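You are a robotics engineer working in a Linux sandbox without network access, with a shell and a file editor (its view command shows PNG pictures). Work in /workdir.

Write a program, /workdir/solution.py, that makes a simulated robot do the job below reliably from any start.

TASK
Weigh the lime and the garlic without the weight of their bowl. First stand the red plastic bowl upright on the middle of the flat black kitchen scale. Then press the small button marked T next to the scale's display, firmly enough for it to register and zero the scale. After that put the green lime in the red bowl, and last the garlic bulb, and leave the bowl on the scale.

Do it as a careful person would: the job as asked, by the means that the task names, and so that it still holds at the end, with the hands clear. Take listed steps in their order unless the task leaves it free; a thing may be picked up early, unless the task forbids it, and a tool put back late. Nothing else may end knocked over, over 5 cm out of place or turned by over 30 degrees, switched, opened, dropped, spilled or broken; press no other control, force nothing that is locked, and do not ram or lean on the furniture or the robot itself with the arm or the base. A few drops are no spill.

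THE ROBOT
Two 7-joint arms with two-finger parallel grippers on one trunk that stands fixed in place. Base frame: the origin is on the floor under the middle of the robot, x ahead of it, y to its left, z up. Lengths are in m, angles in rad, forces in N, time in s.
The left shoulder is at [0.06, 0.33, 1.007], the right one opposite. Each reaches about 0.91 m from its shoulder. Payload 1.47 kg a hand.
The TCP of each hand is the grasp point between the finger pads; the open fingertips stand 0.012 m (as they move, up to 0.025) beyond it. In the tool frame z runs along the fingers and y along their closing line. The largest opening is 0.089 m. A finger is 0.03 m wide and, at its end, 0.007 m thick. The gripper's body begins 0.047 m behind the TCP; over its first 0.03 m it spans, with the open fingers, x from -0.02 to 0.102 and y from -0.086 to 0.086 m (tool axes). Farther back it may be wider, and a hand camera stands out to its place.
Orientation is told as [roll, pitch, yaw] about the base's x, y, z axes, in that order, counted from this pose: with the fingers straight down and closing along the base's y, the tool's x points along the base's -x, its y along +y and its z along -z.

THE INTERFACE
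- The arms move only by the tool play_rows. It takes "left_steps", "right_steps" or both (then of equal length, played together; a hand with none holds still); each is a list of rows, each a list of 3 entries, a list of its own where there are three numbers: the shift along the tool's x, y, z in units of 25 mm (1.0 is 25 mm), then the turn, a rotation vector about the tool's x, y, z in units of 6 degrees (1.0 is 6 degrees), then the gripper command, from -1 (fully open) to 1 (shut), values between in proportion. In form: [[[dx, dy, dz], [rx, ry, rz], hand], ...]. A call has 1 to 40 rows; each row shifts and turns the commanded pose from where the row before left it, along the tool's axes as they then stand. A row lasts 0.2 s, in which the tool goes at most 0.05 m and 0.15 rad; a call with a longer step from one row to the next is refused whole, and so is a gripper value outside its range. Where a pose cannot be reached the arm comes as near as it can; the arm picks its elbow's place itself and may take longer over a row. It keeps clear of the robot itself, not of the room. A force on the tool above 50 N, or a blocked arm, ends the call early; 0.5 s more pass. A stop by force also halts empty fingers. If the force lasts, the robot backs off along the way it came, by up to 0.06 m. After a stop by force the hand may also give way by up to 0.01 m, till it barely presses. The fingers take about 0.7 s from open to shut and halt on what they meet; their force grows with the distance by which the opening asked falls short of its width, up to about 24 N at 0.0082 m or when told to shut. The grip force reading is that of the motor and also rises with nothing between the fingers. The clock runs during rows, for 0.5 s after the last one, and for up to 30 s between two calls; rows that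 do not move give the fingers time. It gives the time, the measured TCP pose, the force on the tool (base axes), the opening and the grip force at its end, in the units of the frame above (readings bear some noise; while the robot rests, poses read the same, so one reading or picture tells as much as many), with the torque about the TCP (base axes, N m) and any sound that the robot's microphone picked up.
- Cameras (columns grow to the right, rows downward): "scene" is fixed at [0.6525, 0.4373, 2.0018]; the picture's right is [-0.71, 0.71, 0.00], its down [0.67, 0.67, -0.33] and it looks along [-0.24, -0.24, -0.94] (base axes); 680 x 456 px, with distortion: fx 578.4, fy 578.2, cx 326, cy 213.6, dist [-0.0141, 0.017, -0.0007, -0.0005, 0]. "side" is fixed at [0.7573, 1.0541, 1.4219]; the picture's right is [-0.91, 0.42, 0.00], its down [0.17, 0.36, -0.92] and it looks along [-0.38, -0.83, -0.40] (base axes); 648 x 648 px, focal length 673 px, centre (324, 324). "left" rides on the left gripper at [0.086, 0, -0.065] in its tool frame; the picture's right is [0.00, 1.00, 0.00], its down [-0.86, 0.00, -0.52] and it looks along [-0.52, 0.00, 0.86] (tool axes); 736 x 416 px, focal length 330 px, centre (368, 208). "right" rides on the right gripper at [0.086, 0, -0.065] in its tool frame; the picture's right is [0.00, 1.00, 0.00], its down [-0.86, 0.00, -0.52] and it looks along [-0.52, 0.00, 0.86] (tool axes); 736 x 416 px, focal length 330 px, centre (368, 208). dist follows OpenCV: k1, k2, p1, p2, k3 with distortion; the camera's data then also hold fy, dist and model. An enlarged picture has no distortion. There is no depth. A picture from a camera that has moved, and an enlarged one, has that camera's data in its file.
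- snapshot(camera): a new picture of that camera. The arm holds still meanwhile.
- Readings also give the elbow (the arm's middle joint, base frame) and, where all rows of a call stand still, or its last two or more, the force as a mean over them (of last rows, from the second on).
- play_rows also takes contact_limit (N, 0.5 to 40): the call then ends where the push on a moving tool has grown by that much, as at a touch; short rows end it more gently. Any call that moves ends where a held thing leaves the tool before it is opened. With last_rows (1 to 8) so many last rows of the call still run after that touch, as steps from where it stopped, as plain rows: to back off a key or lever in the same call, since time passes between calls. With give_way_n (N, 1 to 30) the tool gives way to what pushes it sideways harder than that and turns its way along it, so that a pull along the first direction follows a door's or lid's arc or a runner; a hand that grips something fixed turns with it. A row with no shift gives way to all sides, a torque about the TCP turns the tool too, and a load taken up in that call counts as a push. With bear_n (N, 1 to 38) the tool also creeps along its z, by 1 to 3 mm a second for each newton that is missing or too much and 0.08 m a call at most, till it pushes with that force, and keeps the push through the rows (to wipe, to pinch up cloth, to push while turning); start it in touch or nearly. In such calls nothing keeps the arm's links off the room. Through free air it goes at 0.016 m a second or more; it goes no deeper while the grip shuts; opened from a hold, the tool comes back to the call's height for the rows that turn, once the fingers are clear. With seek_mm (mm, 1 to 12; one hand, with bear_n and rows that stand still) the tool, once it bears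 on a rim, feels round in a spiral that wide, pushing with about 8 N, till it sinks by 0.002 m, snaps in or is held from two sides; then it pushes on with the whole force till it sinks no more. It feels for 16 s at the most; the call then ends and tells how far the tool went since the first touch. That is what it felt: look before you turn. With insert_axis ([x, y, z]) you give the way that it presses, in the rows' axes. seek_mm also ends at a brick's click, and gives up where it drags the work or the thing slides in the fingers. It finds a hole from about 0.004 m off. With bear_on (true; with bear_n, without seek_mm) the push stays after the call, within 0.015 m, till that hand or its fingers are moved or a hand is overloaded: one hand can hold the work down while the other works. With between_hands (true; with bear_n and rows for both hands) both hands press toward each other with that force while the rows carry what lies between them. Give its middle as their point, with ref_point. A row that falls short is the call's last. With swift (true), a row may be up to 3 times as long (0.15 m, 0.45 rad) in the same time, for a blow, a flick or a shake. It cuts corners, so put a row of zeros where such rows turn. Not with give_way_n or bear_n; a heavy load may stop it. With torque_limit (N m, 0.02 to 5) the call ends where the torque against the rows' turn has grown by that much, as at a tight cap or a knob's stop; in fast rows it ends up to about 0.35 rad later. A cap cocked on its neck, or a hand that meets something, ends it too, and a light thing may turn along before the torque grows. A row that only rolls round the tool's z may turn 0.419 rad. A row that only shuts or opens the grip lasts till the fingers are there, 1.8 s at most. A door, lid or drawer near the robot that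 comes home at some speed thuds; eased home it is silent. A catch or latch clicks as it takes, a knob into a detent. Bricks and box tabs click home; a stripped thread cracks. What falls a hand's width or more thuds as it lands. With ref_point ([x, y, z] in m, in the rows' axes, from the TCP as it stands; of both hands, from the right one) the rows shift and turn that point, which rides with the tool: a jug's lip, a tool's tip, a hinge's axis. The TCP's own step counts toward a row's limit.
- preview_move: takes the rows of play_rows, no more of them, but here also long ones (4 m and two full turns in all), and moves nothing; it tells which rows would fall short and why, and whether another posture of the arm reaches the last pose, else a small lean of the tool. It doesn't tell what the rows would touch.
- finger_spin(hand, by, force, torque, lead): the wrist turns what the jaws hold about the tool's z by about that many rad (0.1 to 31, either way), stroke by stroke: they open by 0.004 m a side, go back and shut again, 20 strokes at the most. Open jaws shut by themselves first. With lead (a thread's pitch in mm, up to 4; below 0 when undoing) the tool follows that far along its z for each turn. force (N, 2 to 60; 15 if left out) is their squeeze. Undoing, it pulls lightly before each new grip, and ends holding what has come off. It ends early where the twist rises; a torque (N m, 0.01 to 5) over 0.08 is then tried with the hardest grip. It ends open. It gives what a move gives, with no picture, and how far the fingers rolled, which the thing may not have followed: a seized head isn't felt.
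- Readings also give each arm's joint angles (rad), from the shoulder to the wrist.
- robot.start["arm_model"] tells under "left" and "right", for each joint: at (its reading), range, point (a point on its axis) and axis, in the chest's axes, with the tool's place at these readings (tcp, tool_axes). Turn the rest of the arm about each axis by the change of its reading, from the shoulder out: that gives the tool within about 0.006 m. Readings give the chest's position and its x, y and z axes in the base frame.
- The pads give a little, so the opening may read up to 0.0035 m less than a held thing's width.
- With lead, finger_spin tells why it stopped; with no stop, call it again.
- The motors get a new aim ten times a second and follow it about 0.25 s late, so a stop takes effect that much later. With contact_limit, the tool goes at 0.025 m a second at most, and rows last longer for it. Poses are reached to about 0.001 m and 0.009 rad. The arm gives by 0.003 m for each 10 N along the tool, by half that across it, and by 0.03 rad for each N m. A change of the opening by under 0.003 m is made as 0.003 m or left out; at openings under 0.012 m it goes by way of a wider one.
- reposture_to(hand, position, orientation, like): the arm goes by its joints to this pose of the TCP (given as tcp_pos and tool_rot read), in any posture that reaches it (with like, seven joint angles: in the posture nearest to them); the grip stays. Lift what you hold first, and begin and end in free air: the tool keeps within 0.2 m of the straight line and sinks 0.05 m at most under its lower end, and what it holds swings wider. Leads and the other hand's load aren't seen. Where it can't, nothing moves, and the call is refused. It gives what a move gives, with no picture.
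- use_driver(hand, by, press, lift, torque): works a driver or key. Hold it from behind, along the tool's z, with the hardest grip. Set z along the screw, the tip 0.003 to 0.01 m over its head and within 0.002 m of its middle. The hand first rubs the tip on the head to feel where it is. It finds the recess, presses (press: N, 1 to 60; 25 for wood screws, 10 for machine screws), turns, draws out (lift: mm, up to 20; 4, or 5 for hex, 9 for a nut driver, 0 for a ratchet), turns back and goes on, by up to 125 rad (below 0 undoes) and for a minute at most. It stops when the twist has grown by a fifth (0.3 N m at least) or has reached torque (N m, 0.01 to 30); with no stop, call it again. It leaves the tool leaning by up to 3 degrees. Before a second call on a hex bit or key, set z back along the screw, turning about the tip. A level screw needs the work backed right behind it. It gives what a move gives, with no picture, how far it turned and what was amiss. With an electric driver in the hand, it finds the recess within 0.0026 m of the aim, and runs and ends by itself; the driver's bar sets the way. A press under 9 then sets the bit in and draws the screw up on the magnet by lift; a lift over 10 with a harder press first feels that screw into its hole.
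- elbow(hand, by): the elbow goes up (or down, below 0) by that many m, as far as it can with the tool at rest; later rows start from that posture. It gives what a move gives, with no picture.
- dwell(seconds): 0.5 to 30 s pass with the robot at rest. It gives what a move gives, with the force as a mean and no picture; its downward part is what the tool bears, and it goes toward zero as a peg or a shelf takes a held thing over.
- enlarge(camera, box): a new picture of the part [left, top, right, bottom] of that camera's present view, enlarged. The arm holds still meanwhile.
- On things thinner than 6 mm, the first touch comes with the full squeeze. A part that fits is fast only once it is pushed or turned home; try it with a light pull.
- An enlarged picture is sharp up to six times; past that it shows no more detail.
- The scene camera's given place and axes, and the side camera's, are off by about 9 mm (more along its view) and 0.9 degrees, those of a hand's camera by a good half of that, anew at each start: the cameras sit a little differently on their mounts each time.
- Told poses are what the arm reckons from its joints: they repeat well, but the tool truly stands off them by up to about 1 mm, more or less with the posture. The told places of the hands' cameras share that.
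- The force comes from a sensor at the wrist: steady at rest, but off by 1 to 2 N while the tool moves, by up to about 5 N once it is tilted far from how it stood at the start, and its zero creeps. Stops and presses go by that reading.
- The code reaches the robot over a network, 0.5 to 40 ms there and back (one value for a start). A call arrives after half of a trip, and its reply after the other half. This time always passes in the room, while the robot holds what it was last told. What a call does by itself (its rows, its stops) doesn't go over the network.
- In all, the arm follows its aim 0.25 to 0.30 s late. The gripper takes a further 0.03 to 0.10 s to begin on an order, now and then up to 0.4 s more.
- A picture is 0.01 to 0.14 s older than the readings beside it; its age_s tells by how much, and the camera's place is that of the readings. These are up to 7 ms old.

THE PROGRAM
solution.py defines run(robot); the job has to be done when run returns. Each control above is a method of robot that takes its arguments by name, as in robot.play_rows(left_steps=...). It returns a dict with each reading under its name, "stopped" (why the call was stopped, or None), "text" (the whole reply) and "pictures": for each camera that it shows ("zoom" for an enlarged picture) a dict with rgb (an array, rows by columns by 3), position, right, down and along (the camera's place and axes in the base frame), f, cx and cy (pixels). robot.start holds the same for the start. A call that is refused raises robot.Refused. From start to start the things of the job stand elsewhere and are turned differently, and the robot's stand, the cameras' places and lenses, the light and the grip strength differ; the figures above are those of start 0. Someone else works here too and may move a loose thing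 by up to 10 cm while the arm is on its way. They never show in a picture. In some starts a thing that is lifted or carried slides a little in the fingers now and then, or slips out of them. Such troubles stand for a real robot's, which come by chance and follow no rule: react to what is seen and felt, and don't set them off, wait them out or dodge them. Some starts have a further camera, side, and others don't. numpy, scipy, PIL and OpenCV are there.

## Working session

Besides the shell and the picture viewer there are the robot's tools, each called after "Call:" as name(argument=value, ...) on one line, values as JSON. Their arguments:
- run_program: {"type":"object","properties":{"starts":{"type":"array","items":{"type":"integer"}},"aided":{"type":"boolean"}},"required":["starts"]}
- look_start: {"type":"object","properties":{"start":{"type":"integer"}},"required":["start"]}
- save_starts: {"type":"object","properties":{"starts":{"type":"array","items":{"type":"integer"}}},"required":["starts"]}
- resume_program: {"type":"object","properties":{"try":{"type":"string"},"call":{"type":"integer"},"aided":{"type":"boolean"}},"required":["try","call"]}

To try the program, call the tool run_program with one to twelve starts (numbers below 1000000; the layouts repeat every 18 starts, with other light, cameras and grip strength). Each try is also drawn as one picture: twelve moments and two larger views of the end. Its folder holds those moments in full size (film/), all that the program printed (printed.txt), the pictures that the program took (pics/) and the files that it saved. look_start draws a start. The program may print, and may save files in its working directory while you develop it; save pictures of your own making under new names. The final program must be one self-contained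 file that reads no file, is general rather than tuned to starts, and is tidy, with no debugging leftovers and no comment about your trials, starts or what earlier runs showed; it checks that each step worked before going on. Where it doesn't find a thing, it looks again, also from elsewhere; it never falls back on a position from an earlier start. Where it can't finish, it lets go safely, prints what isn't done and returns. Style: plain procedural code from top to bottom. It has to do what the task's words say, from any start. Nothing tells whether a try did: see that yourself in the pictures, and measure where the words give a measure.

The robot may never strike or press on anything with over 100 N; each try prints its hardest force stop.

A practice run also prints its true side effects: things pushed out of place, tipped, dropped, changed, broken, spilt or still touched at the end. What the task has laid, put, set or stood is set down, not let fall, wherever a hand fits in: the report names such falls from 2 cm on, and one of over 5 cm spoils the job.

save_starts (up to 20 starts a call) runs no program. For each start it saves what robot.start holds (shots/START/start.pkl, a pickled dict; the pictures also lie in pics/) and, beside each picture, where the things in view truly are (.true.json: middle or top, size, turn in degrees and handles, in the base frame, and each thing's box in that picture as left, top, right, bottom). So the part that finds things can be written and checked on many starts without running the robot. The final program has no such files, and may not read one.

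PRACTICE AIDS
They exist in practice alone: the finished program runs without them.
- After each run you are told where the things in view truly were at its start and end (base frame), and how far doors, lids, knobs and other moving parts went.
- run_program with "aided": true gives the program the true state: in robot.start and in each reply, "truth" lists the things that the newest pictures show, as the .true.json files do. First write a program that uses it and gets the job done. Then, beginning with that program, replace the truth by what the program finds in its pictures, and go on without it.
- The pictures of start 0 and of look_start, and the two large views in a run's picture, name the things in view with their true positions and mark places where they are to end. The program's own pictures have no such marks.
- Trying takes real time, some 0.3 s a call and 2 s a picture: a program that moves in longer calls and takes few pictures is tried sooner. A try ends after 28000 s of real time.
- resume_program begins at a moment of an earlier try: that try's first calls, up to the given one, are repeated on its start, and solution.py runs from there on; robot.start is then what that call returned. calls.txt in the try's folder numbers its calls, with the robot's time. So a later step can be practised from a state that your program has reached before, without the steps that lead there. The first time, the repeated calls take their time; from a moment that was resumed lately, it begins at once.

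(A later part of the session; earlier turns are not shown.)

Call:
run_program(starts=[198,199,200,201,202,203,204,205,206,207,208,209], aided=false)

```text
start 198: the program ran to its end; ended at 206 s after 154 calls; force stops 0; side effects: none; picture: runs/010_start198/film.png
truly, at the start (base frame, m): plastic bowl middle [0.6, 0.43, 0.93], turned 90.0 degrees; kitchen scale pan top [0.648, -0.18, 0.918], turned -90.0 degrees; kitchen scale tare button middle [0.544, -0.235, 0.919], slid to -0.0 (shut 0.0, open 0.002); lime middle [0.607, 0.112, 0.921], turned -25.0 degrees; garlic bulb middle [0.623, 0.008, 0.918], turned -40.0 degrees; tongs middle [0.54, 0.066, 0.915], turned 90.0 degrees; cream jug middle [0.58, 0.28, 0.945], turned 90.0 degrees; mixer beater middle [0.74, 0.13, 1.17], turned to -0.0 degrees (shut 0.0, open 360.0); kitchen scale middle [0.63, -0.18, 0.909], turned -90.0 degrees
truly, at the end (base frame, m): plastic bowl middle [0.649, -0.179, 0.948], turned 39.0 degrees; kitchen scale pan top [0.648, -0.18, 0.918], turned -90.0 degrees; kitchen scale tare button middle [0.544, -0.235, 0.919], slid to -0.0 (shut 0.0, open 0.002); lime middle [0.635, -0.157, 0.946], turned -77.0 degrees; garlic bulb middle [0.664, -0.193, 0.943], turned -89.0 degrees; empty drink can middle [0.34, -0.65, 1.101], turned -180.0 degrees; cream jug middle [0.58, 0.28, 0.945], turned 90.0 degrees; empty drink can middle [0.255, -0.65, 1.101], turned -140.0 degrees; clay filter tap middle [0.715, -0.49, 1.088], turned to 0.0 degrees (shut 0.0, open 60.0); rice measuring cup middle [0.58, 0.58, 0.933], turned 90.0 degrees; plastic beaker middle [0.69, -0.49, 0.958], turned 90.0 degrees; rice cooker heat dial middle [0.713, 0.45, 0.952],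 turned to 210.0 degrees (shut 210.0, open 0.0); empty drink can middle [0.17, -0.65, 1.101], turned -100.0 degrees; kitchen scale middle [0.63, -0.18, 0.909], turned -90.0 degrees; mixer beater middle [0.74, 0.13, 1.17], turned to -0.0 degrees (shut 0.0, open 360.0); rice cooker lid middle [0.843, 0.45, 1.115], turned -90.0 degrees
truly, parts that move: kitchen scale tare button slides from 0 (shut) to 2 (open) mm: -0 at the start, -0 to 2 on the way, -0 at the end; mixer beater turns from 0 (shut) to 360 (open) degrees: -0 at the start, -0 to -0 on the way, -0 at the end; clay filter tap turns from 0 (shut) to 60 (open) degrees: 0 at the start, 0 to 0 on the way, 0 at the end; rice cooker heat dial turns from 210 (shut) to 0 (open) degrees: 210 at the start, 210 to 210 on the way, 210 at the end; mixer head turns from 0 (shut) to 55 (open) degrees: 55 at the start, 55 to 55 on the way, 55 at the end; torch switch turns from -10 (shut) to 10 (open) degrees: -10 at the start, -10 to -10 on the way, -10 at the end; toaster browning dial turns from 0 (shut) to 250 (open) degrees: 100 at the start, 100 to 100 on the way, 100 at the end; toaster lever slides from 0 (shut) to 76 (open) mm: -0 at the start, -0 to -0 on the way, -0 at the end
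The lime and the garlic are in the bowl on the zeroed scale.

start 199: the program ran to its end; ended at 211 s after 154 calls; force stops 0; side effects: none; picture: runs/010_start199/film.png
truly, at the start (base frame, m): plastic bowl middle [0.65, 0.38, 0.93], turned 90.0 degrees; kitchen scale pan top [0.698, -0.23, 0.918], turned -90.0 degrees; kitchen scale tare button middle [0.594, -0.285, 0.919], slid to -0.0 (shut 0.0, open 0.002); lime middle [0.662, 0.043, 0.921], turned -101.0 degrees; garlic bulb middle [0.712, -0.062, 0.918], turned 45.0 degrees; tongs middle [0.59, 0.016, 0.915], turned 90.0 degrees; cream jug middle [0.63, 0.23, 0.945], turned 90.0 degrees; kitchen scale middle [0.68, -0.23, 0.909], turned -90.0 degrees
truly, at the end (base frame, m): plastic bowl middle [0.694, -0.223, 0.948], turned 45.0 degrees; kitchen scale pan top [0.698, -0.23, 0.918], turned -90.0 degrees; kitchen scale tare button middle [0.594, -0.285, 0.919], slid to -0.0 (shut 0.0, open 0.002); lime middle [0.686, -0.197, 0.946], turned -158.0 degrees; garlic bulb middle [0.713, -0.233, 0.943], turned 75.0 degrees; rice measuring cup middle [0.63, 0.53, 0.933], turned 90.0 degrees; cream jug middle [0.63, 0.23, 0.945], turned 90.0 degrees; empty drink can middle [0.39, -0.7, 1.101], turned -180.0 degrees; clay filter tap middle [0.765, -0.54, 1.088], turned to 0.0 degrees (shut 0.0, open 60.0); kitchen scale middle [0.68, -0.23, 0.909], turned -90.0 degrees; rice cooker heat dial middle [0.763, 0.4, 0.952], turned to 210.0 degrees (shut 210.0, open 0.0); empty drink can middle [0.305, -0.7, 1.101], turned -140.0 degrees; plastic beaker middle [0.74, -0.54, 0.958], turned 90.0 degrees; bread slice middle [0.631, 0.667, 0.917]; empty drink can middle [0.22,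 -0.7, 1.101], turned -100.0 degrees; rice cooker lid middle [0.893, 0.4, 1.115], turned -90.0 degrees
truly, parts that move: kitchen scale tare button slides from 0 (shut) to 2 (open) mm: -0 at the start, -0 to 2 on the way, -0 at the end; mixer beater turns from 0 (shut) to 360 (open) degrees: -0 at the start, -0 to -0 on the way, -0 at the end; clay filter tap turns from 0 (shut) to 60 (open) degrees: 0 at the start, 0 to 0 on the way, 0 at the end; rice cooker heat dial turns from 210 (shut) to 0 (open) degrees: 210 at the start, 210 to 210 on the way, 210 at the end; toaster browning dial turns from 0 (shut) to 250 (open) degrees: 100 at the start, 100 to 100 on the way, 100 at the end; toaster cancel button slides from 0 (shut) to 2 (open) mm: -0 at the start, -0 to -0 on the way, -0 at the end; counter top drawer slides from 0 (shut) to 360 (open) mm: 0 at the start, 0 to 0 on the way, 0 at the end; torch switch turns from -10 (shut) to 10 (open) degrees: -10 at the start, -10 to -10 on the way, -10 at the end
The lime and the garlic are in the bowl on the zeroed scale.

start 200: the program ran to its end; ended at 204 s after 154 calls; force stops 0; side effects: none; picture: runs/010_start200/film.png
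truly, at the start (base frame, m): plastic bowl middle [0.672, 0.37, 0.93], turned 94.0 degrees; kitchen scale pan top [0.698, -0.23, 0.918], turned -90.0 degrees; kitchen scale tare button middle [0.594, -0.285, 0.919], slid to -0.0 (shut 0.0, open 0.002); lime middle [0.678, 0.102, 0.921], turned 85.0 degrees; garlic bulb middle [0.658, -0.032, 0.918], turned -117.0 degrees; cream jug middle [0.63, 0.23, 0.945], turned 90.0 degrees; tongs middle [0.59, 0.016, 0.915], turned 90.0 degrees
truly, at the end (base frame, m): plastic bowl middle [0.694, -0.226, 0.948], turned 49.0 degrees; kitchen scale pan top [0.698, -0.23, 0.918], turned -90.0 degrees; kitchen scale tare button middle [0.594, -0.285, 0.919], slid to -0.0 (shut 0.0, open 0.002); lime middle [0.671, -0.229, 0.948], turned 88.0 degrees; garlic bulb middle [0.718, -0.225, 0.943], turned -105.0 degrees; rice measuring cup middle [0.63, 0.53, 0.933], turned 90.0 degrees; cream jug middle [0.63, 0.23, 0.945], turned 90.0 degrees; empty drink can middle [0.39, -0.7, 1.101], turned -180.0 degrees; clay filter tap middle [0.765, -0.54, 1.088], turned to 0.0 degrees (shut 0.0, open 60.0); kitchen scale middle [0.68, -0.23, 0.909], turned -90.0 degrees; rice cooker heat dial middle [0.763, 0.4, 0.952], turned to 210.0 degrees (shut 210.0, open 0.0); empty drink can middle [0.305, -0.7, 1.101], turned -140.0 degrees; plastic beaker middle [0.74, -0.54, 0.958], turned 90.0 degrees; bread slice middle [0.631, 0.667, 0.917]; rice cooker lid middle [0.893, 0.4, 1.115], turned -90.0 degrees; toaster browning dial middle [0.742, 0.66, 0.938], turned to 100.0 degrees (shut 0.0, open 250.0)
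truly, parts that move: kitchen scale tare button slides from 0 (shut) to 2 (open) mm: -0 at the start, -0 to 2 on the way, -0 at the end; mixer beater turns from 0 (shut) to 360 (open) degrees: -0 at the start, -0 to -0 on the way, -0 at the end; clay filter tap turns from 0 (shut) to 60 (open) degrees: 0 at the start, 0 to 0 on the way, 0 at the end; rice cooker heat dial turns from 210 (shut) to 0 (open) degrees: 210 at the start, 210 to 210 on the way, 210 at the end; toaster browning dial turns from 0 (shut) to 250 (open) degrees: 100 at the start, 100 to 100 on the way, 100 at the end; mixer head turns from 0 (shut) to 55 (open) degrees: 55 at the start, 55 to 55 on the way, 55 at the end; torch switch turns from -10 (shut) to 10 (open) degrees: -10 at the start, -10 to -10 on the way, -10 at the end; toaster cancel button slides from 0 (shut) to 2 (open) mm: -0 at the start, -0 to -0 on the way, -0 at the end
The lime and the garlic are in the bowl on the zeroed scale.

start 201: the program ran to its end; ended at 205 s after 154 calls; force stops 0; side effects: none; picture: runs/010_start201/film.png
truly, at the start (base frame, m): plastic bowl middle [0.6, 0.33, 0.93], turned 90.0 degrees; kitchen scale pan top [0.648, -0.28, 0.918], turned -90.0 degrees; kitchen scale tare button middle [0.544, -0.335, 0.919], slid to -0.0 (shut 0.0, open 0.002); lime middle [0.643, -0.124, 0.921], turned -48.0 degrees; garlic bulb middle [0.611, -0.031, 0.918], turned -84.0 degrees; cream jug middle [0.58, 0.18, 0.945], turned 90.0 degrees; mixer beater middle [0.74, 0.03, 1.17], turned to -0.0 degrees (shut 0.0, open 360.0); tongs middle [0.54, -0.034, 0.915], turned 90.0 degrees; kitchen scale middle [0.63, -0.28, 0.909], turned -90.0 degrees
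truly, at the end (base frame, m): plastic bowl middle [0.646, -0.275, 0.948], turned 43.0 degrees; kitchen scale pan top [0.648, -0.28, 0.918], turned -90.0 degrees; kitchen scale tare button middle [0.544, -0.335, 0.919], slid to -0.0 (shut 0.0, open 0.002); lime middle [0.636, -0.293, 0.946], turned -72.0 degrees; garlic bulb middle [0.65, -0.25, 0.943], turned -169.0 degrees; rice measuring cup middle [0.58, 0.48, 0.933], turned 90.0 degrees; kitchen scale middle [0.63, -0.28, 0.909], turned -90.0 degrees; cream jug middle [0.58, 0.18, 0.945], turned 90.0 degrees; rice cooker heat dial middle [0.713, 0.35, 0.952], turned to 210.0 degrees (shut 210.0, open 0.0); bread slice middle [0.581, 0.617, 0.917]; clay filter tap middle [0.715, -0.59, 1.088], turned to 0.0 degrees (shut 0.0, open 60.0); empty drink can middle [0.34, -0.75, 1.101], turned -180.0 degrees; plastic beaker middle [0.69, -0.59, 0.958], turned 90.0 degrees; bread board middle [0.58, 0.675, 0.905], turned 92.0 degrees; toaster browning dial middle [0.692, 0.61, 0.938], turned to 100.0 degrees (shut 0.0, open 250.0); empty drink can middle [0.255, -0.75, 1.101], turned -140.0 degrees
truly, parts that move: kitchen scale tare button slides from 0 (shut) to 2 (open) mm: -0 at the start, -0 to 2 on the way, -0 at the end; mixer beater turns from 0 (shut) to 360 (open) degrees: -0 at the start, -0 to -0 on the way, -0 at the end; rice cooker heat dial turns from 210 (shut) to 0 (open) degrees: 210 at the start, 210 to 210 on the way, 210 at the end; clay filter tap turns from 0 (shut) to 60 (open) degrees: 0 at the start, 0 to 0 on the way, 0 at the end; toaster browning dial turns from 0 (shut) to 250 (open) degrees: 100 at the start, 100 to 100 on the way, 100 at the end; mixer head turns from 0 (shut) to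 55 (open) degrees: 55 at the start, 55 to 55 on the way, 55 at the end; torch switch turns from -10 (shut) to 10 (open) degrees: -10 at the start, -10 to -10 on the way, -10 at the end; toaster cancel button slides from 0 (shut) to 2 (open) mm: -0 at the start, -0 to -0 on the way, -0 at the end
The lime and the garlic are in the bowl on the zeroed scale.

start 202: the program ran to its end; ended at 206 s after 156 calls; force stops 0; side effects: none; picture: runs/010_start202/film.png
truly, at the start (base frame, m): plastic bowl middle [0.55, 0.33, 0.93], turned 90.0 degrees; kitchen scale pan top [0.598, -0.28, 0.918], turned -90.0 degrees; kitchen scale tare button middle [0.494, -0.335, 0.919], slid to -0.0 (shut 0.0, open 0.002); lime middle [0.576, -0.06, 0.921], turned 116.0 degrees; garlic bulb middle [0.648, -0.151, 0.918], turned -32.0 degrees; cream jug middle [0.53, 0.18, 0.945], turned 90.0 degrees; mixer beater middle [0.69, 0.03, 1.17], turned to -0.0 degrees (shut 0.0, open 360.0); tongs middle [0.49, -0.034, 0.915], turned 90.0 degrees; kitchen scale middle [0.58, -0.28, 0.909], turned -90.0 degrees; mixing bowl middle [0.72, 0.03, 0.978], turned 90.0 degrees
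truly, at the end (base frame, m): plastic bowl middle [0.599, -0.282, 0.948], turned 41.0 degrees; kitchen scale pan top [0.598, -0.28, 0.918], turned -90.0 degrees; kitchen scale tare button middle [0.494, -0.335, 0.919], slid to -0.0 (shut 0.0, open 0.002); lime middle [0.569, -0.283, 0.946], turned 125.0 degrees; garlic bulb middle [0.613, -0.272, 0.943], turned -101.0 degrees; rice measuring cup middle [0.53, 0.48, 0.933], turned 90.0 degrees; kitchen scale middle [0.58, -0.28, 0.909], turned -90.0 degrees; cream jug middle [0.53, 0.18, 0.945], turned 90.0 degrees; rice cooker heat dial middle [0.663, 0.35, 0.952], turned to 210.0 degrees (shut 210.0, open 0.0); bread slice middle [0.531, 0.617, 0.917]; clay filter tap middle [0.665, -0.59, 1.088], turned to 0.0 degrees (shut 0.0, open 60.0); empty drink can middle [0.29, -0.75, 1.101], turned -180.0 degrees; plastic beaker middle [0.64, -0.59, 0.958], turned 90.0 degrees; bread board middle [0.53, 0.675, 0.905], turned 92.0 degrees; toaster browning dial middle [0.641, 0.61, 0.938], turned to 100.0 degrees (shut 0.0, open 250.0); empty drink can middle [0.205, -0.75, 1.101], turned -140.0 degrees
truly, parts that move: kitchen scale tare button slides from 0 (shut) to 2 (open) mm: -0 at the start, -0 to 2 on the way, -0 at the end; mixer beater turns from 0 (shut) to 360 (open) degrees: -0 at the start, -0 to -0 on the way, -0 at the end; rice cooker heat dial turns from 210 (shut) to 0 (open) degrees: 210 at the start, 210 to 210 on the way, 210 at the end; clay filter tap turns from 0 (shut) to 60 (open) degrees: 0 at the start, 0 to 0 on the way, 0 at the end; toaster browning dial turns from 0 (shut) to 250 (open) degrees: 100 at the start, 100 to 100 on the way, 100 at the end; mixer head turns from 0 (shut)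 to 55 (open) degrees: 55 at the start, 55 to 55 on the way, 55 at the end; torch switch turns from -10 (shut) to 10 (open) degrees: -10 at the start, -10 to -10 on the way, -10 at the end; toaster cancel button slides from 0 (shut) to 2 (open) mm: -0 at the start, -0 to -0 on the way, -0 at the end
The lime and the garlic are in the bowl on the zeroed scale.

start 203: the program ran to its end; ended at 207 s after 154 calls; force stops 0; side effects: none; picture: runs/010_start203/film.png
truly, at the start (base frame, m): plastic bowl middle [0.572, 0.437, 0.93], turned 100.0 degrees; kitchen scale pan top [0.648, -0.18, 0.918], turned -90.0 degrees; kitchen scale tare button middle [0.544, -0.235, 0.919], slid to -0.0 (shut 0.0, open 0.002); lime middle [0.628, 0.152, 0.921], turned 85.0 degrees; garlic bulb middle [0.674, -0.061, 0.918], turned -88.0 degrees; cream jug middle [0.58, 0.28, 0.945], turned 90.0 degrees; tongs middle [0.54, 0.066, 0.915], turned 90.0 degrees; mixer beater middle [0.74, 0.13, 1.17], turned to -0.0 degrees (shut 0.0, open 360.0)
truly, at the end (base frame, m): plastic bowl middle [0.653, -0.179, 0.948], turned 48.0 degrees; kitchen scale pan top [0.648, -0.18, 0.918], turned -90.0 degrees; kitchen scale tare button middle [0.544, -0.235, 0.919], slid to -0.0 (shut 0.0, open 0.002); lime middle [0.642, -0.178, 0.946], turned -86.0 degrees; garlic bulb middle [0.684, -0.189, 0.945], turned -33.0 degrees; empty drink can middle [0.34, -0.65, 1.101], turned -180.0 degrees; cream jug middle [0.58, 0.28, 0.945], turned 90.0 degrees; clay filter tap middle [0.715, -0.49, 1.088], turned to 0.0 degrees (shut 0.0, open 60.0); rice measuring cup middle [0.58, 0.58, 0.933], turned 90.0 degrees; plastic beaker middle [0.69, -0.49, 0.958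], turned 90.0 degrees; rice cooker heat dial middle [0.713, 0.45, 0.952], turned to 210.0 degrees (shut 210.0, open 0.0); kitchen scale middle [0.63, -0.18, 0.909], turned -90.0 degrees; mixer beater middle [0.74, 0.13, 1.17], turned to -0.0 degrees (shut 0.0, open 360.0); rice cooker lid middle [0.843, 0.45, 1.115], turned -90.0 degrees; bread slice middle [0.581, 0.717, 0.917]; tongs middle [0.54, 0.066, 0.915], turned 90.0 degrees
truly, parts that move: kitchen scale tare button slides from 0 (shut) to 2 (open) mm: -0 at the start, -0 to 2 on the way, -0 at the end; mixer beater turns from 0 (shut) to 360 (open) degrees: -0 at the start, -0 to -0 on the way, -0 at the end; clay filter tap turns from 0 (shut) to 60 (open) degrees: 0 at the start, 0 to 0 on the way, 0 at the end; rice cooker heat dial turns from 210 (shut) to 0 (open) degrees: 210 at the start, 210 to 210 on the way, 210 at the end; mixer head turns from 0 (shut) to 55 (open) degrees: 55 at the start, 55 to 55 on the way, 55 at the end; torch switch turns from -10 (shut) to 10 (open) degrees: -10 at the start, -10 to -10 on the way, -10 at the end; toaster browning dial turns from 0 (shut) to 250 (open) degrees: 100 at the start, 100 to 100 on the way, 100 at the end; counter top drawer slides from 0 (shut) to 360 (open) mm: 0 at the start, 0 to 0 on the way, 0 at the end
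The lime and the garlic are in the bowl on the zeroed scale.

start 204: the program ran to its end; ended at 220 s after 156 calls; force stops 0; side effects: none; picture: runs/010_start204/film.png
truly, at the start (base frame, m): plastic bowl middle [0.566, 0.384, 0.93], turned 168.0 degrees; kitchen scale pan top [0.648, -0.23, 0.918], turned -90.0 degrees; kitchen scale tare button middle [0.544, -0.285, 0.919], slid to -0.0 (shut 0.0, open 0.002); lime middle [0.677, 0.222, 0.921], turned 100.0 degrees; garlic bulb middle [0.683, -0.06, 0.918], turned -7.0 degrees; tongs middle [0.54, 0.016, 0.915], turned 90.0 degrees; bread slice middle [0.581, 0.667, 0.917]; rice measuring cup middle [0.58, 0.53, 0.933], turned 90.0 degrees; bread board middle [0.58, 0.725, 0.905], turned 92.0 degrees; kitchen scale middle [0.63, -0.23, 0.909], turned -90.0 degrees; bread slice middle [0.581, 0.782, 0.917]; mixer beater middle [0.74, 0.08, 1.17], turned to -0.0 degrees (shut 0.0, open 360.0); toaster browning dial middle [0.691, 0.66, 0.938], turned to 100.0 degrees (shut 0.0, open 250.0); toaster cancel button middle [0.695, 0.72, 0.938], slid to -0.0 (shut 0.0, open 0.002)
truly, at the end (base frame, m): plastic bowl middle [0.647, -0.225, 0.948], turned 115.0 degrees; kitchen scale pan top [0.648, -0.23, 0.918], turned -90.0 degrees; kitchen scale tare button middle [0.544, -0.285, 0.919], slid to -0.0 (shut 0.0, open 0.002); lime middle [0.647, -0.21, 0.946], turned -46.0 degrees; garlic bulb middle [0.646, -0.252, 0.943], turned 149.0 degrees; rice measuring cup middle [0.58, 0.53, 0.933], turned 90.0 degrees; cream jug middle [0.58, 0.23, 0.945], turned 90.0 degrees; empty drink can middle [0.34, -0.7, 1.101], turned -180.0 degrees; clay filter tap middle [0.715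, -0.54, 1.088], turned to 0.0 degrees (shut 0.0, open 60.0); kitchen scale middle [0.63, -0.23, 0.909], turned -90.0 degrees; rice cooker heat dial middle [0.713, 0.4, 0.952], turned to 210.0 degrees (shut 210.0, open 0.0); empty drink can middle [0.255, -0.7, 1.101], turned -140.0 degrees; plastic beaker middle [0.69, -0.54, 0.958], turned 90.0 degrees; bread slice middle [0.581, 0.667, 0.917]; empty drink can middle [0.17, -0.7, 1.101], turned -100.0 degrees; rice cooker lid middle [0.843, 0.4, 1.115], turned -90.0 degrees
truly, parts that move: kitchen scale tare button slides from 0 (shut) to 2 (open) mm: -0 at the start, -0 to 2 on the way, -0 at the end; mixer beater turns from 0 (shut) to 360 (open) degrees: -0 at the start, -0 to -0 on the way, -0 at the end; toaster browning dial turns from 0 (shut) to 250 (open) degrees: 100 at the start, 100 to 100 on the way, 100 at the end; toaster cancel button slides from 0 (shut) to 2 (open) mm: -0 at the start, -0 to -0 on the way, -0 at the end; rice cooker heat dial turns from 210 (shut) to 0 (open) degrees: 210 at the start, 210 to 210 on the way, 210 at the end; clay filter tap turns from 0 (shut) to 60 (open) degrees: 0 at the start, 0 to 0 on the way, 0 at the end; mixer head turns from 0 (shut) to 55 (open) degrees: 55 at the start, 55 to 55 on the way, 55 at the end; torch switch turns from -10 (shut) to 10 (open) degrees: -10 at the start, -10 to -10 on the way, -10 at the end
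The lime and the garlic are in the bowl on the zeroed scale.

start 205: the program ran to its end; ended at 206 s after 156 calls; force stops 0; side effects: garlic bulb was let fall 3 cm into its place; picture: runs/010_start205/film.png
truly, at the start (base frame, m): plastic bowl middle [0.55, 0.43, 0.93], turned 90.0 degrees; kitchen scale pan top [0.598, -0.18, 0.918], turned -90.0 degrees; kitchen scale tare button middle [0.494, -0.235, 0.919], slid to -0.0 (shut 0.0, open 0.002); lime middle [0.578, 0.153, 0.921], turned 85.0 degrees; garlic bulb middle [0.638, -0.018, 0.918], turned -1.0 degrees; tongs middle [0.49, 0.066, 0.915], turned 90.0 degrees; kitchen scale middle [0.58, -0.18, 0.909], turned -90.0 degrees; mixer beater middle [0.69, 0.13, 1.17], turned to -0.0 degrees (shut 0.0, open 360.0); cream jug middle [0.53, 0.28, 0.945], turned 90.0 degrees
truly, at the end (base frame, m): plastic bowl middle [0.597, -0.18, 0.948], turned 33.0 degrees; kitchen scale pan top [0.598, -0.18, 0.918], turned -90.0 degrees; kitchen scale tare button middle [0.494, -0.235, 0.919], slid to -0.0 (shut 0.0, open 0.002); lime middle [0.594, -0.18, 0.946], turned -89.0 degrees; garlic bulb middle [0.634, -0.198, 0.945], turned -117.0 degrees; cream jug middle [0.53, 0.28, 0.945], turned 90.0 degrees; clay filter tap middle [0.665, -0.49, 1.088], turned to 0.0 degrees (shut 0.0, open 60.0); rice measuring cup middle [0.53, 0.58, 0.933], turned 90.0 degrees; plastic beaker middle [0.64, -0.49, 0.958], turned 90.0 degrees; rice cooker heat dial middle [0.663, 0.45, 0.952], turned to 210.0 degrees (shut 210.0, open 0.0); kitchen scale middle [0.58, -0.18, 0.909], turned -90.0 degrees; mixer beater middle [0.69, 0.13, 1.17], turned to -0.0 degrees (shut 0.0, open 360.0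); rice cooker lid middle [0.793, 0.45, 1.115], turned -90.0 degrees; bread slice middle [0.531, 0.717, 0.917]; tongs middle [0.49, 0.066, 0.915], turned 90.0 degrees; clay filter jar middle [0.772, -0.49, 1.11], turned -90.0 degrees
truly, parts that move: kitchen scale tare button slides from 0 (shut) to 2 (open) mm: -0 at the start, -0 to 2 on the way, -0 at the end; mixer beater turns from 0 (shut) to 360 (open) degrees: -0 at the start, -0 to -0 on the way, -0 at the end; clay filter tap turns from 0 (shut) to 60 (open) degrees: 0 at the start, 0 to 0 on the way, 0 at the end; rice cooker heat dial turns from 210 (shut) to 0 (open) degrees: 210 at the start, 210 to 210 on the way, 210 at the end; mixer head turns from 0 (shut) to 55 (open) degrees: 55 at the start, 55 to 55 on the way, 55 at the end; torch switch turns from -10 (shut) to 10 (open) degrees: -10 at the start, -10 to -10 on the way, -10 at the end; toaster browning dial turns from 0 (shut) to 250 (open) degrees: 100 at the start, 100 to 100 on the way, 100 at the end; counter top drawer slides from 0 (shut) to 360 (open) mm: 0 at the start, 0 to 0 on the way, 0 at the end
The lime and the garlic are in the bowl on the zeroed scale.

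start 206: the program ran to its end; ended at 209 s after 154 calls; force stops 0; side effects: none; picture: runs/010_start206/film.png
truly, at the start (base frame, m): plastic bowl middle [0.65, 0.38, 0.93], turned 90.0 degrees; kitchen scale pan top [0.698, -0.23, 0.918], turned -90.0 degrees; kitchen scale tare button middle [0.594, -0.285, 0.919], slid to -0.0 (shut 0.0, open 0.002); lime middle [0.67, 0.021, 0.921], turned -88.0 degrees; garlic bulb middle [0.668, -0.086, 0.918], turned 37.0 degrees; tongs middle [0.59, 0.016, 0.915], turned 90.0 degrees
truly, at the end (base frame, m): plastic bowl middle [0.68, -0.235, 0.948], turned 45.0 degrees; kitchen scale pan top [0.698, -0.23, 0.918], turned -90.0 degrees; kitchen scale tare button middle [0.594, -0.285, 0.919], slid to -0.0 (shut 0.0, open 0.002); lime middle [0.707, -0.225, 0.946], turned -90.0 degrees; garlic bulb middle [0.666, -0.248, 0.943], turned -66.0 degrees; rice measuring cup middle [0.63, 0.53, 0.933], turned 90.0 degrees; cream jug middle [0.63, 0.23, 0.945], turned 90.0 degrees; empty drink can middle [0.39, -0.7, 1.101], turned -180.0 degrees; clay filter tap middle [0.765, -0.54, 1.088], turned to 0.0 degrees (shut 0.0, open 60.0); kitchen scale middle [0.68, -0.23, 0.909], turned -90.0 degrees; empty drink can middle [0.305, -0.7, 1.101], turned -140.0 degrees; rice cooker heat dial middle [0.763, 0.4, 0.952], turned to 210.0 degrees (shut 210.0, open 0.0); plastic beaker middle [0.74, -0.54, 0.958], turned 90.0 degrees; bread slice middle [0.631, 0.667, 0.917]; empty drink can middle [0.22, -0.7, 1.101], turned -100.0 degrees; rice cooker lid middle [0.893, 0.4, 1.115], turned -90.0 degrees
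truly, parts that move: kitchen scale tare button slides from 0 (shut) to 2 (open) mm: -0 at the start, -0 to 2 on the way, -0 at the end; mixer beater turns from 0 (shut) to 360 (open) degrees: -0 at the start, -0 to -0 on the way, -0 at the end; clay filter tap turns from 0 (shut) to 60 (open) degrees: 0 at the start, 0 to 0 on the way, 0 at the end; rice cooker heat dial turns from 210 (shut) to 0 (open) degrees: 210 at the start, 210 to 210 on the way, 210 at the end; toaster browning dial turns from 0 (shut) to 250 (open) degrees: 100 at the start, 100 to 100 on the way, 100 at the end; mixer head turns from 0 (shut) to 55 (open) degrees: 55 at the start, 55 to 55 on the way, 55 at the end; torch switch turns from -10 (shut) to 10 (open) degrees: -10 at the start, -10 to -10 on the way, -10 at the end; toaster lever slides from 0 (shut) to 76 (open) mm: -0 at the start, -0 to -0 on the way, -0 at the end
The lime and the garlic are in the bowl on the zeroed scale.

start 207: the program ran to its end; ended at 207 s after 154 calls; force stops 0; side effects: none; picture: runs/010_start207/film.png
truly, at the start (base frame, m): plastic bowl middle [0.565, 0.395, 0.93], turned 180.0 degrees; kitchen scale pan top [0.648, -0.23, 0.918], turned -90.0 degrees; kitchen scale tare button middle [0.544, -0.285, 0.919], slid to -0.0 (shut 0.0, open 0.002); lime middle [0.609, 0.065, 0.921], turned 16.0 degrees; garlic bulb middle [0.606, -0.078, 0.918], turned 161.0 degrees; cream jug middle [0.58, 0.23, 0.945], turned 90.0 degrees; tongs middle [0.54, 0.016, 0.915], turned 90.0 degrees; kitchen scale middle [0.63, -0.23, 0.909], turned -90.0 degrees; mixer beater middle [0.74, 0.08, 1.17], turned to -0.0 degrees (shut 0.0, open 360.0)
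truly, at the end (base frame, m): plastic bowl middle [0.651, -0.227, 0.948], turned 129.0 degrees; kitchen scale pan top [0.648, -0.23, 0.918], turned -90.0 degrees; kitchen scale tare button middle [0.544, -0.285, 0.919], slid to -0.0 (shut 0.0, open 0.002); lime middle [0.639, -0.201, 0.946], turned -38.0 degrees; garlic bulb middle [0.663, -0.239, 0.943], turned 147.0 degrees; rice measuring cup middle [0.58, 0.53, 0.933], turned 90.0 degrees; cream jug middle [0.58, 0.23, 0.945], turned 90.0 degrees; empty drink can middle [0.34, -0.7, 1.101], turned -180.0 degrees; clay filter tap middle [0.715, -0.54, 1.088], turned to 0.0 degrees (shut 0.0, open 60.0); kitchen scale middle [0.63, -0.23, 0.909], turned -90.0 degrees; rice cooker heat dial middle [0.713, 0.4, 0.952], turned to 210.0 degrees (shut 210.0, open 0.0); empty drink can middle [0.255, -0.7, 1.101], turned -140.0 degrees; plastic beaker middle [0.69, -0.54, 0.958], turned 90.0 degrees; bread slice middle [0.581, 0.667, 0.917]; empty drink can middle [0.17, -0.7, 1.101], turned -100.0 degrees; rice cooker lid middle [0.843, 0.4, 1.115], turned -90.0 degrees
truly, parts that move: kitchen scale tare button slides from 0 (shut) to 2 (open) mm: -0 at the start, -0 to 2 on the way, -0 at the end; mixer beater turns from 0 (shut) to 360 (open) degrees: -0 at the start, -0 to -0 on the way, -0 at the end; rice cooker heat dial turns from 210 (shut) to 0 (open) degrees: 210 at the start, 210 to 210 on the way, 210 at the end; clay filter tap turns from 0 (shut) to 60 (open) degrees: 0 at the start, 0 to 0 on the way, 0 at the end; mixer head turns from 0 (shut) to 55 (open) degrees: 55 at the start, 55 to 55 on the way, 55 at the end; torch switch turns from -10 (shut) to 10 (open) degrees: -10 at the start, -10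 to -10 on the way, -10 at the end; toaster browning dial turns from 0 (shut) to 250 (open) degrees: 100 at the start, 100 to 100 on the way, 100 at the end; toaster lever slides from 0 (shut) to 76 (open) mm: -0 at the start, -0 to -0 on the way, -0 at the end
The lime and the garlic are in the bowl on the zeroed scale.

start 208: the program ran to its end; ended at 208 s after 153 calls; force stops 0; side effects: garlic was dropped, not set down; garlic bulb was let fall 9 cm into its place; picture: runs/010_start208/film.png
truly, at the start (base frame, m): plastic bowl middle [0.609, 0.331, 0.93], turned 8.0 degrees; kitchen scale pan top [0.698, -0.28, 0.918], turned -90.0 degrees; kitchen scale tare button middle [0.594, -0.335, 0.919], slid to -0.0 (shut 0.0, open 0.002); lime middle [0.678, 0.053, 0.921], turned 85.0 degrees; garlic bulb middle [0.731, -0.151, 0.918], turned -176.0 degrees; tongs middle [0.59, -0.034, 0.915], turned 90.0 degrees
truly, at the end (base frame, m): plastic bowl middle [0.692, -0.275, 0.948], turned -36.0 degrees; kitchen scale pan top [0.698, -0.28, 0.918], turned -90.0 degrees; kitchen scale tare button middle [0.594, -0.335, 0.919], slid to -0.0 (shut 0.0, open 0.002); lime middle [0.709, -0.248, 0.946], turned -12.0 degrees; garlic bulb middle [0.68, -0.297, 0.943], turned -179.0 degrees; rice measuring cup middle [0.63, 0.48, 0.933], turned 90.0 degrees; kitchen scale middle [0.68, -0.28, 0.909], turned -90.0 degrees; cream jug middle [0.63, 0.18, 0.945], turned 90.0 degrees; rice cooker heat dial middle [0.763, 0.35, 0.952], turned to 210.0 degrees (shut 210.0, open 0.0); bread slice middle [0.631, 0.617, 0.917]; clay filter tap middle [0.765, -0.59, 1.088], turned to 0.0 degrees (shut 0.0, open 60.0); empty drink can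 middle [0.39, -0.75, 1.101], turned -180.0 degrees; plastic beaker middle [0.74, -0.59, 0.958], turned 90.0 degrees; bread board middle [0.63, 0.675, 0.905], turned 92.0 degrees; toaster browning dial middle [0.741, 0.61, 0.938], turned to 100.0 degrees (shut 0.0, open 250.0); empty drink can middle [0.305, -0.75, 1.101], turned -140.0 degrees
truly, parts that move: kitchen scale tare button slides from 0 (shut) to 2 (open) mm: -0 at the start, -0 to 2 on the way, -0 at the end; rice cooker heat dial turns from 210 (shut) to 0 (open) degrees: 210 at the start, 210 to 210 on the way, 210 at the end; clay filter tap turns from 0 (shut) to 60 (open) degrees: 0 at the start, 0 to 0 on the way, 0 at the end; toaster browning dial turns from 0 (shut) to 250 (open) degrees: 100 at the start, 100 to 100 on the way, 100 at the end; mixer beater turns from 0 (shut) to 360 (open) degrees: -0 at the start, -0 to -0 on the way, -0 at the end; mixer head turns from 0 (shut) to 55 (open) degrees: 55 at the start, 55 to 55 on the way, 55 at the end; torch switch turns from -10 (shut) to 10 (open) degrees: -10 at the start, -10 to -10 on the way, -10 at the end; toaster cancel button slides from 0 (shut) to 2 (open) mm: -0 at the start, -0 to -0 on the way, -0 at the end
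The lime and the garlic are in the bowl on the zeroed scale.

start 209: the program ran to its end; ended at 208 s after 154 calls; force stops 0; side effects: none; picture: runs/010_start209/film.png
truly, at the start (base frame, m): plastic bowl middle [0.559, 0.378, 0.93], turned 79.0 degrees; kitchen scale pan top [0.648, -0.23, 0.918], turned -90.0 degrees; kitchen scale tare button middle [0.544, -0.285, 0.919], slid to -0.0 (shut 0.0, open 0.002); lime middle [0.628, 0.102, 0.921], turned 85.0 degrees; garlic bulb middle [0.608, -0.019, 0.918], turned 155.0 degrees; cream jug middle [0.58, 0.23, 0.945], turned 90.0 degrees; tongs middle [0.54, 0.016, 0.915], turned 90.0 degrees; mixer beater middle [0.74, 0.08, 1.17], turned to -0.0 degrees (shut 0.0, open 360.0)
truly, at the end (base frame, m): plastic bowl middle [0.647, -0.229, 0.948], turned 25.0 degrees; kitchen scale pan top [0.648, -0.23, 0.918], turned -90.0 degrees; kitchen scale tare button middle [0.544, -0.285, 0.919], slid to -0.0 (shut 0.0, open 0.002); lime middle [0.633, -0.201, 0.946], turned 27.0 degrees; garlic bulb middle [0.652, -0.253, 0.943], turned -97.0 degrees; rice measuring cup middle [0.58, 0.53, 0.933], turned 90.0 degrees; cream jug middle [0.58, 0.23, 0.945], turned 90.0 degrees; empty drink can middle [0.34, -0.7, 1.101], turned -180.0 degrees; clay filter tap middle [0.715, -0.54, 1.088], turned to 0.0 degrees (shut 0.0, open 60.0); kitchen scale middle [0.63, -0.23, 0.909], turned -90.0 degrees; empty drink can middle [0.255, -0.7, 1.101], turned -140.0 degrees; rice cooker heat dial middle [0.713, 0.4, 0.952], turned to 210.0 degrees (shut 210.0, open 0.0); plastic beaker middle [0.69, -0.54, 0.958], turned 90.0 degrees; bread slice middle [0.581, 0.667, 0.917]; empty drink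 can middle [0.17, -0.7, 1.101], turned -100.0 degrees; rice cooker lid middle [0.843, 0.4, 1.115], turned -90.0 degrees
truly, parts that move: kitchen scale tare button slides from 0 (shut) to 2 (open) mm: -0 at the start, -0 to 2 on the way, -0 at the end; mixer beater turns from 0 (shut) to 360 (open) degrees: -0 at the start, -0 to -0 on the way, -0 at the end; rice cooker heat dial turns from 210 (shut) to 0 (open) degrees: 210 at the start, 210 to 210 on the way, 210 at the end; clay filter tap turns from 0 (shut) to 60 (open) degrees: 0 at the start, 0 to 0 on the way, 0 at the end; mixer head turns from 0 (shut) to 55 (open) degrees: 55 at the start, 55 to 55 on the way, 55 at the end; torch switch turns from -10 (shut) to 10 (open) degrees: -10 at the start, -10 to -10 on the way, -10 at the end; toaster browning dial turns from 0 (shut) to 250 (open) degrees: 100 at the start, 100 to 100 on the way, 100 at the end; toaster lever slides from 0 (shut) to 76 (open) mm: -0 at the start, -0 to -0 on the way, -0 at the end
The lime and the garlic are in the bowl on the zeroed scale.
```

```bash
cd /workdir; python3 brief.py runs/010_*; for s in 208 205; do echo == $s; tail -n 19 runs/010_start$s/trace.txt | cut -c1-260; done
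```

```text
010_start198 | bowl 23.9 left (101,2,-19) sh:5 w6.0 sh:1 sh:1 zero:T | lime -0.865 right (172,-8,-7) sh:4 w44.4 W0.8 sh:3 | garlic 12.02 right (0,10,0) sh:1 w46.0 W0.5 sh:5
010_start199 | bowl 21.63 left (-85,-1,19) sh:2 w4.8 sh:2 sh:2 zero:T | lime 7.78 right (172,-16,0) sh:3 w44.0 W0.5 sh:3 | garlic 8.37 right (82,10,-7) sh:2 w45.1 W0.4 sh:3
010_start200 | bowl 21.45 left (94,1,-19) sh:3 w2.7 sh:2 sh:3 zero:T | lime 7.7 right (-7,40,7) sh:1 w46.4 W0.7 sh:3 | garlic 11.78 right (-7,10,0) sh:0 W0.5 sh:2 w48.8
010_start201 | bowl 21.77 left (-90,-1,19) sh:2 w2.7 sh:2 sh:3 zero:T | lime 12.93 right (82,0,0) sh:1 w43.5 W0.6 w43.2 sh:1 | garlic 9.707 right (172,0,0) sh:2 w41.3 W0.4 sh:2
010_start202 | bowl 23.1 left (-90,-1,19) sh:4 w3.6 w2.9 sh:2 sh:2 zero:T | lime 12.09 right (-7,20,0) sh:0 w46.7 W0.8 sh:1 | garlic 11.76 right (105,0,0) sh:2 w44.8 W0.3 sh:1
010_start203 | bowl 24.1 left (-78,-2,18) sh:2 w3.5 sh:2 sh:2 zero:T | lime 8.556 right (172,-16,-7) sh:2 w46.7 W0.7 sh:2 | garlic 7.255 right (98,0,-7) sh:2 w47.3 W0.0 sh:1
010_start204 | bowl 23.22 left (-84,-2,18) sh:2 w5.3 sh:3 sh:3 zero:T | lime 4.842 left (120,0,0) sh:1 w44.4 W1.3 sh:2 | garlic 8.845 right (105,0,-7) sh:3 w43.2 W0.4 sh:4
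010_start205 | bowl 23.9 left (102,2,-19) sh:3 w6.1 w6.3 sh:2 sh:2 zero:T | lime 9.988 right (172,-16,-7) sh:2 w45.6 W0.9 sh:2 | garlic 9.737 right (105,10,0) sh:1 w44.7 W0.5 sh:4 w44.3
010_start206 | bowl 21.72 left (-85,-1,18) sh:1 w4.8 sh:3 sh:3 zero:T | lime 11.06 right (-7,30,0) sh:0 w46.7 W0.2 sh:2 | garlic 9.766 right (142,-8,0) sh:2 w45.1 W0.6 sh:2
010_start207 | bowl 23.28 left (-83,-1,18) sh:2 w5.2 sh:3 sh:3 zero:T | lime 3.984 right (172,-16,0) sh:2 w43.3 W0.8 sh:2 | garlic 12.16 right (-23,0,0) sh:3 w46.2 W0.5 sh:4
010_start208 | bowl 19.64 left (-90,-1,19) sh:1 w5.2 w8.1 sh:3 sh:3 zero:T | lime 8.263 right (180,-16,-7) sh:3 w46.0 W0.8 w45.2 sh:1 | garlic 4.394 right (120,-16,-7) sh:3 w46.8 W0.2 [stopped in row 12 (right hand): the held thing left the tool]
010_start209 | bowl 23.02 left (95,1,-18) sh:5 w5.6 w4.8 sh:2 sh:3 zero:T | lime 9.53 right (172,-16,-7) sh:3 w46.4 W0.6 sh:2 | garlic 9.554 right (-7,20,0) sh:1 w47.2 W0.5 sh:2
== 208
   straighten right 145.3 [ 1.4 -1.3] -0.2991 -> 147.7 [ 0.2  0.  -0.1  1.4  0.   1.7  0.1] None
carry_food lime [pics 44:46] -> None
survey [pics 46:58] -> {bowl:{foot:[0.696, -0.2761, 0.9181], mouth:[-0.0123, 0.0331, 0.9994]}, scale:{ahead:[1.0, 0.0087, 0.0], pan:[0.6986, -0.2801, 0.9185]}, lime:[0.7068, -0.2484, 0.9511], garlic:[0.732, -0.1498, 0.9175]}
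plan_food_grip garlic [pics 58:58] -> {score:4.394, hand:right, pos:[0.7259, -0.1435, 0.9329], rot:ypr(120,-16,-7), above:[0.7114, -0.1329, 0.9901], opening:0.072, relay:False}
   170.4 r 19  [0.7114, -0.1319, 0.9906] ypr(120,-16,-7) j [ 0.7 -0.5 -1.8] e-0.21 F [0.4, -0.4, 0.1] w 0.0715 
borne right [pics 58:58] -> 0.1
food_shift garlic [pics 59:59] -> [-0.0006, 0.0029, 0.0]
   175.0 r 2 {'contact_limit': 5} [0.7259, -0.144, 0.9323] ypr(120,-16,-7) j [ 0.7 -0.5 -1.8] e-0.21 F [0.2, -0.2, 0.1] w 0.0715 
   176.6 r 3  [0.7259, -0.1439, 0.9325] ypr(120,-16,-7) j [ 0.7 -0.5 -1.8] e-0.21 F [0.4, -0.1, 0.1] w 0.0468 
   178.1 r 5  [0.711, -0.1323, 0.9903] ypr(120,-16,-7) j [ 0.7 -0.5 -1.8] e-0.21 F [0.5, -0.1, 0.0] w 0.0468 
borne right [pics 59:59] -> 0.3
   182.5 r 13  [0.6619, -0.2764, 1.0466] ypr(53,-1,0) j [ 0.5 -0.7 -1. ] e-0.26 F [0.2, 0.7, 0.4] w 0.0 STOP stopped in row 12 (right hand): the held thing left the tool
   183.7 r 3  [0.6618, -0.2766, 1.0468] ypr(53,-1,0) j [ 0.5 -0.7 -1. ] e-0.26 F [0.6, 0.0, 0.1] w 0.0 
   185.4 r 3  [0.6618, -0.2766, 1.0468] ypr(53,-1,0) j [ 0.5 -0.7 -1. ] e-0.26 F [0.6, 0.1, 0.0] w 0.0593 
   187.3 r 6  [0.6623, -0.2756, 1.1322] ypr(53,0,0) j [ 0.3 -0.6 -0.9] e-0.29 F [0.6, 0.8, 0.1] w 0.0593 
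   190.3 r 11  [0.5255, -0.2806, 1.1704] ypr(0,0,0) j [ 0.9 -0.8  0.1] e-0.32 F [0.3, -0.3, 0.3] w 0.0593 
   straighten right 190.3 [ 0.9 -0.8] -0.316 -> 192.0 [ 0.5  0.  -0.4  1.4  0.   1.7  0.1] None
carry_food garlic [pics 58:59] -> None
survey [pics 59:71] -> {bowl:{foot:[0.6921, -0.2757, 0.918], mouth:[-0.0069, 0.0337, 0.9994]}, scale:{ahead:[0.9998, 0.0175, 0.0], pan:[0.6981, -0.2792, 0.9185]}, lime:[0.7063, -0.2484, 0.951], garlic:[0.6801, -0.2959, 0.9431]}
== 205
plan_food_grip garlic [pics 58:58] -> {score:9.737, hand:right, pos:[0.6333, -0.0189, 0.9295], rot:ypr(105,10,0), above:[0.636, -0.0289, 0.9885], opening:0.072, relay:False}
   164.5 r 19  [0.637, -0.029, 0.9879] ypr(105,10,0) j [ 0.7 -0.6 -1.6] e-0.20 F [0.6, 0.5, 0.4] w 0.072 
borne right [pics 58:58] -> -0.1
food_shift garlic [pics 59:59] -> [0.0007, 0.0013, 0.0]
   169.0 r 2 {'contact_limit': 5} [0.6331, -0.019, 0.9293] ypr(105,10,0) j [ 0.8 -0.6 -1.6] e-0.19 F [0.4, 0.5, 0.0] w 0.0716 
   170.5 r 3  [0.6331, -0.0188, 0.9298] ypr(105,10,0) j [ 0.8 -0.6 -1.6] e-0.19 F [0.3, 0.4, 0.0] w 0.0447 
   171.8 r 4  [0.6371, -0.0305, 0.9878] ypr(105,10,0) j [ 0.7 -0.6 -1.6] e-0.20 F [0.6, 0.5, -0.7] w 0.0447 
borne right [pics 59:59] -> 0.4
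   177.4 r 17  [0.6289, -0.1805, 1.0318] ypr(0,0,0) j [ 1. -1. -0.] e-0.20 F [0.1, 0.0, -0.7] w 0.0447 
bowl_shift [pics 60:60] -> [0.0035, -0.0013, 0.0]
   180.7 r 21 {'contact_limit': 3} [0.63, -0.1802, 0.9883] ypr(0,0,0) j [ 1. -1. -0.] e-0.20 F [0.7, 0.0, 0.3] w 0.0443 STOP stopped in row 14 (right hand): touch
   181.8 r 3  [0.63, -0.1803, 0.9884] ypr(0,0,0) j [ 1. -1. -0.] e-0.20 F [0.2, 0.1, -0.6] w 0.0443 
   182.8 r 10 {'contact_limit': 3} [0.6303, -0.1801, 0.988] ypr(0,0,0) j [ 1. -1. -0.] e-0.20 F [0.4, 0.1, 0.0] w 0.0443 STOP stopped in row 2 (right hand): touch
   184.1 r 3  [0.6303, -0.1801, 0.9879] ypr(0,0,0) j [ 1. -1. -0.] e-0.20 F [0.2, 0.0, -0.2] w 0.0571 
   185.8 r 6  [0.6299, -0.1812, 1.0734] ypr(0,0,0) j [ 0.9 -1.   0. ] e-0.22 F [0.4, -0.2, -0.5] w 0.0571 
   188.1 r 7  [0.4321, -0.28, 1.1726] ypr(0,0,0) j [ 1.3 -0.8  0.5] e-0.44 F [0.0, 0.3, -0.3] w 0.0571 
   straighten right 188.1 [ 1.3 -0.8] -0.4431 -> 190.3 [ 0.1 -0.3  0.   1.7  0.   1.7  0.1] None
carry_food garlic [pics 58:60] -> None
survey [pics 60:72] -> {bowl:{foot:[0.5952, -0.1811, 0.9193], mouth:[-0.0203, 0.0168, 0.9997]}, scale:{ahead:[1.0, 0.0, 0.0], pan:[0.5969, -0.1805, 0.9196]}, lime:[0.5923, -0.1798, 0.9512], garlic:[0.6277, -0.1967, 0.9559]}
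```

```bash
cd /workdir && tail -n 36 runs/010_start206/trace.txt | grep -v "straighten\|^borne" | cut -c1-240; tail -n 36 runs/010_start208/calls.txt | head -14 | cut -c1-200
```

```text
press_tare [pics 30:32] -> True
survey [pics 32:44] -> {bowl:{foot:[0.6931, -0.223, 0.9177], mouth:[-0.0128, 0.0156, 0.9998]}, scale:{ahead:[0.9998, 0.0175, 0.0], pan:[0.697, -0.2272, 0.9185]}, lime:[0.6689, 0.0221, 0.9215], garlic:[0.6628, -0.085, 0.9175]}
plan_food_grip lime [pics 44:44] -> {score:11.06, hand:right, pos:[0.6637, 0.0228, 0.9306], rot:ypr(-7,30,0), above:[0.634, 0.0267, 0.9826], opening:0.075, relay:False}
   118.6 r 15  [0.6349, 0.0273, 0.9831] ypr(-8,30,1) j [0.2 0.6 1.2] e-0.27 F [0.2, -0.6, 0.5] w 0.0749 
food_shift lime [pics 45:45] -> [0.0, 0.0, 0.0]
   123.2 r 2 {'contact_limit': 5} [0.6636, 0.0228, 0.9311] ypr(-7,30,0) j [0.2 0.5 1.3] e-0.26 F [0.4, -0.5, 0.9] w 0.0749 
   125.4 r 3  [0.6637, 0.0225, 0.9314] ypr(-8,30,0) j [0.2 0.5 1.3] e-0.26 F [0.2, -0.7, 3.2] w 0.0467 
   126.9 r 4  [0.6341, 0.0259, 0.9815] ypr(-7,30,0) j [0.2 0.6 1.2] e-0.27 F [0.0, -0.5, -0.1] w 0.0467 
   131.5 r 12  [0.7042, -0.2246, 1.0245] ypr(-6,12,3) j [-0.3  0.6  0.5] e-0.35 F [0.1, 0.1, -0.3] w 0.0467 
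bowl_shift [pics 46:46] -> [0.0019, 0.0008, 0.0]
   136.1 r 21 {'contact_limit': 3} [0.7125, -0.2243, 0.9594] ypr(-6,12,3) j [-0.3  0.6  0.5] e-0.36 F [-0.2, -0.4, 0.8] w 0.0467 STOP stopped in row 20 (right hand): touch
   137.4 r 3  [0.7125, -0.2243, 0.9594] ypr(-6,12,3) j [-0.3  0.6  0.5] e-0.36 F [0.0, -0.4, 0.1] w 0.0584 
   139.2 r 6  [0.7033, -0.2246, 1.0434] ypr(-6,12,3) j [-0.3  0.7  0.4] e-0.35 F [0.2, 0.1, 0.1] w 0.0584 
   141.2 r 7  [0.5225, -0.2807, 1.1703] ypr(0,0,0) j [-0.5  0.7  0.1] e-0.33 F [-0.2, -0.2, -0.1] w 0.0584 
carry_food lime [pics 44:46] -> None
survey [pics 46:58] -> {bowl:{foot:[0.6933, -0.2228, 0.9177], mouth:[-0.0083, 0.021, 0.9997]}, scale:{ahead:[0.9998, 0.0175, 0.0], pan:[0.697, -0.2272, 0.9185]}, lime:[0.7073, -0.2167, 0.9502], garlic:[0.6629, -0.085, 0.9175]}
plan_food_grip garlic [pics 58:58] -> {score:9.766, hand:right, pos:[0.6618, -0.0841, 0.9279], rot:ypr(142,-8,0), above:[0.6551, -0.079, 0.9874], opening:0.072, relay:False}
   167.1 r 22  [0.656, -0.0783, 0.9887] ypr(142,-8,0) j [ 0.8 -0.6 -2.2] e-0.20 F [-0.2, -0.1, 0.1] w 0.0715 
food_shift garlic [pics 59:59] -> [-0.0002, -0.0024, 0.0]
   171.7 r 2 {'contact_limit': 5} [0.6617, -0.0842, 0.9275] ypr(142,-8,0) j [ 0.8 -0.6 -2.2] e-0.19 F [-0.2, -0.3, 0.3] w 0.0715 
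   173.3 r 3  [0.6618, -0.0843, 0.9276] ypr(142,-8,0) j [ 0.8 -0.6 -2.2] e-0.19 F [-0.5, -0.3, 0.3] w 0.0451 
   174.9 r 5  [0.655, -0.08, 0.9871] ypr(142,-8,0) j [ 0.8 -0.6 -2.2] e-0.20 F [-0.2, -0.1, -0.3] w 0.0451 
   180.0 r 15  [0.6674, -0.2453, 1.0303] ypr(38,0,0) j [ 0.7 -0.9 -0.8] e-0.23 F [-0.1, -0.5, 0.2] w 0.0451 
bowl_shift [pics 60:60] -> [-0.0015, -0.0006, 0.0]
   184.9 r 21 {'contact_limit': 3} [0.6662, -0.2451, 0.9542] ypr(38,0,0) j [ 0.8 -0.9 -0.8] e-0.22 F [0.7, 0.3, 1.8] w 0.0451 
   186.3 r 3  [0.6665, -0.2463, 0.953] ypr(38,0,0) j [ 0.8 -0.9 -0.8] e-0.21 F [0.0, -0.1, 0.1] w 0.0568 
   188.2 r 6  [0.6657, -0.2459, 1.038] ypr(38,0,0) j [ 0.7 -0.9 -0.8] e-0.23 F [-0.1, 0.0, 0.0] w 0.0568 
   190.4 r 7  [0.5223, -0.28, 1.1706] ypr(0,0,0) j [ 1.4 -1.3  0.1] e-0.31 F [-0.1, 0.2, 0.1] w 0.0568 
carry_food garlic [pics 58:60] -> None
survey [pics 60:72] -> {bowl:{foot:[0.6794, -0.2333, 0.9178], mouth:[-0.0031, 0.0235, 0.9997]}, scale:{ahead:[1.0, 0.0087, 0.0], pan:[0.697, -0.2281, 0.9185]}, lime:[0.703, -0.2219, 0.95], garlic:[0.6619, -0.242, 0.9444]}
118 160.7 s reposture_to
119 163.1 s reposture_to
120 163.1 s snapshot
121 163.1 s snapshot
122 170.4 s play_rows
123 172.0 s dwell
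124 172.0 s snapshot
125 175.0 s play_rows
126 176.6 s play_rows
127 178.1 s play_rows
128 179.7 s dwell
129 182.5 s play_rows
130 183.7 s play_rows
131 185.4 s play_rows
```

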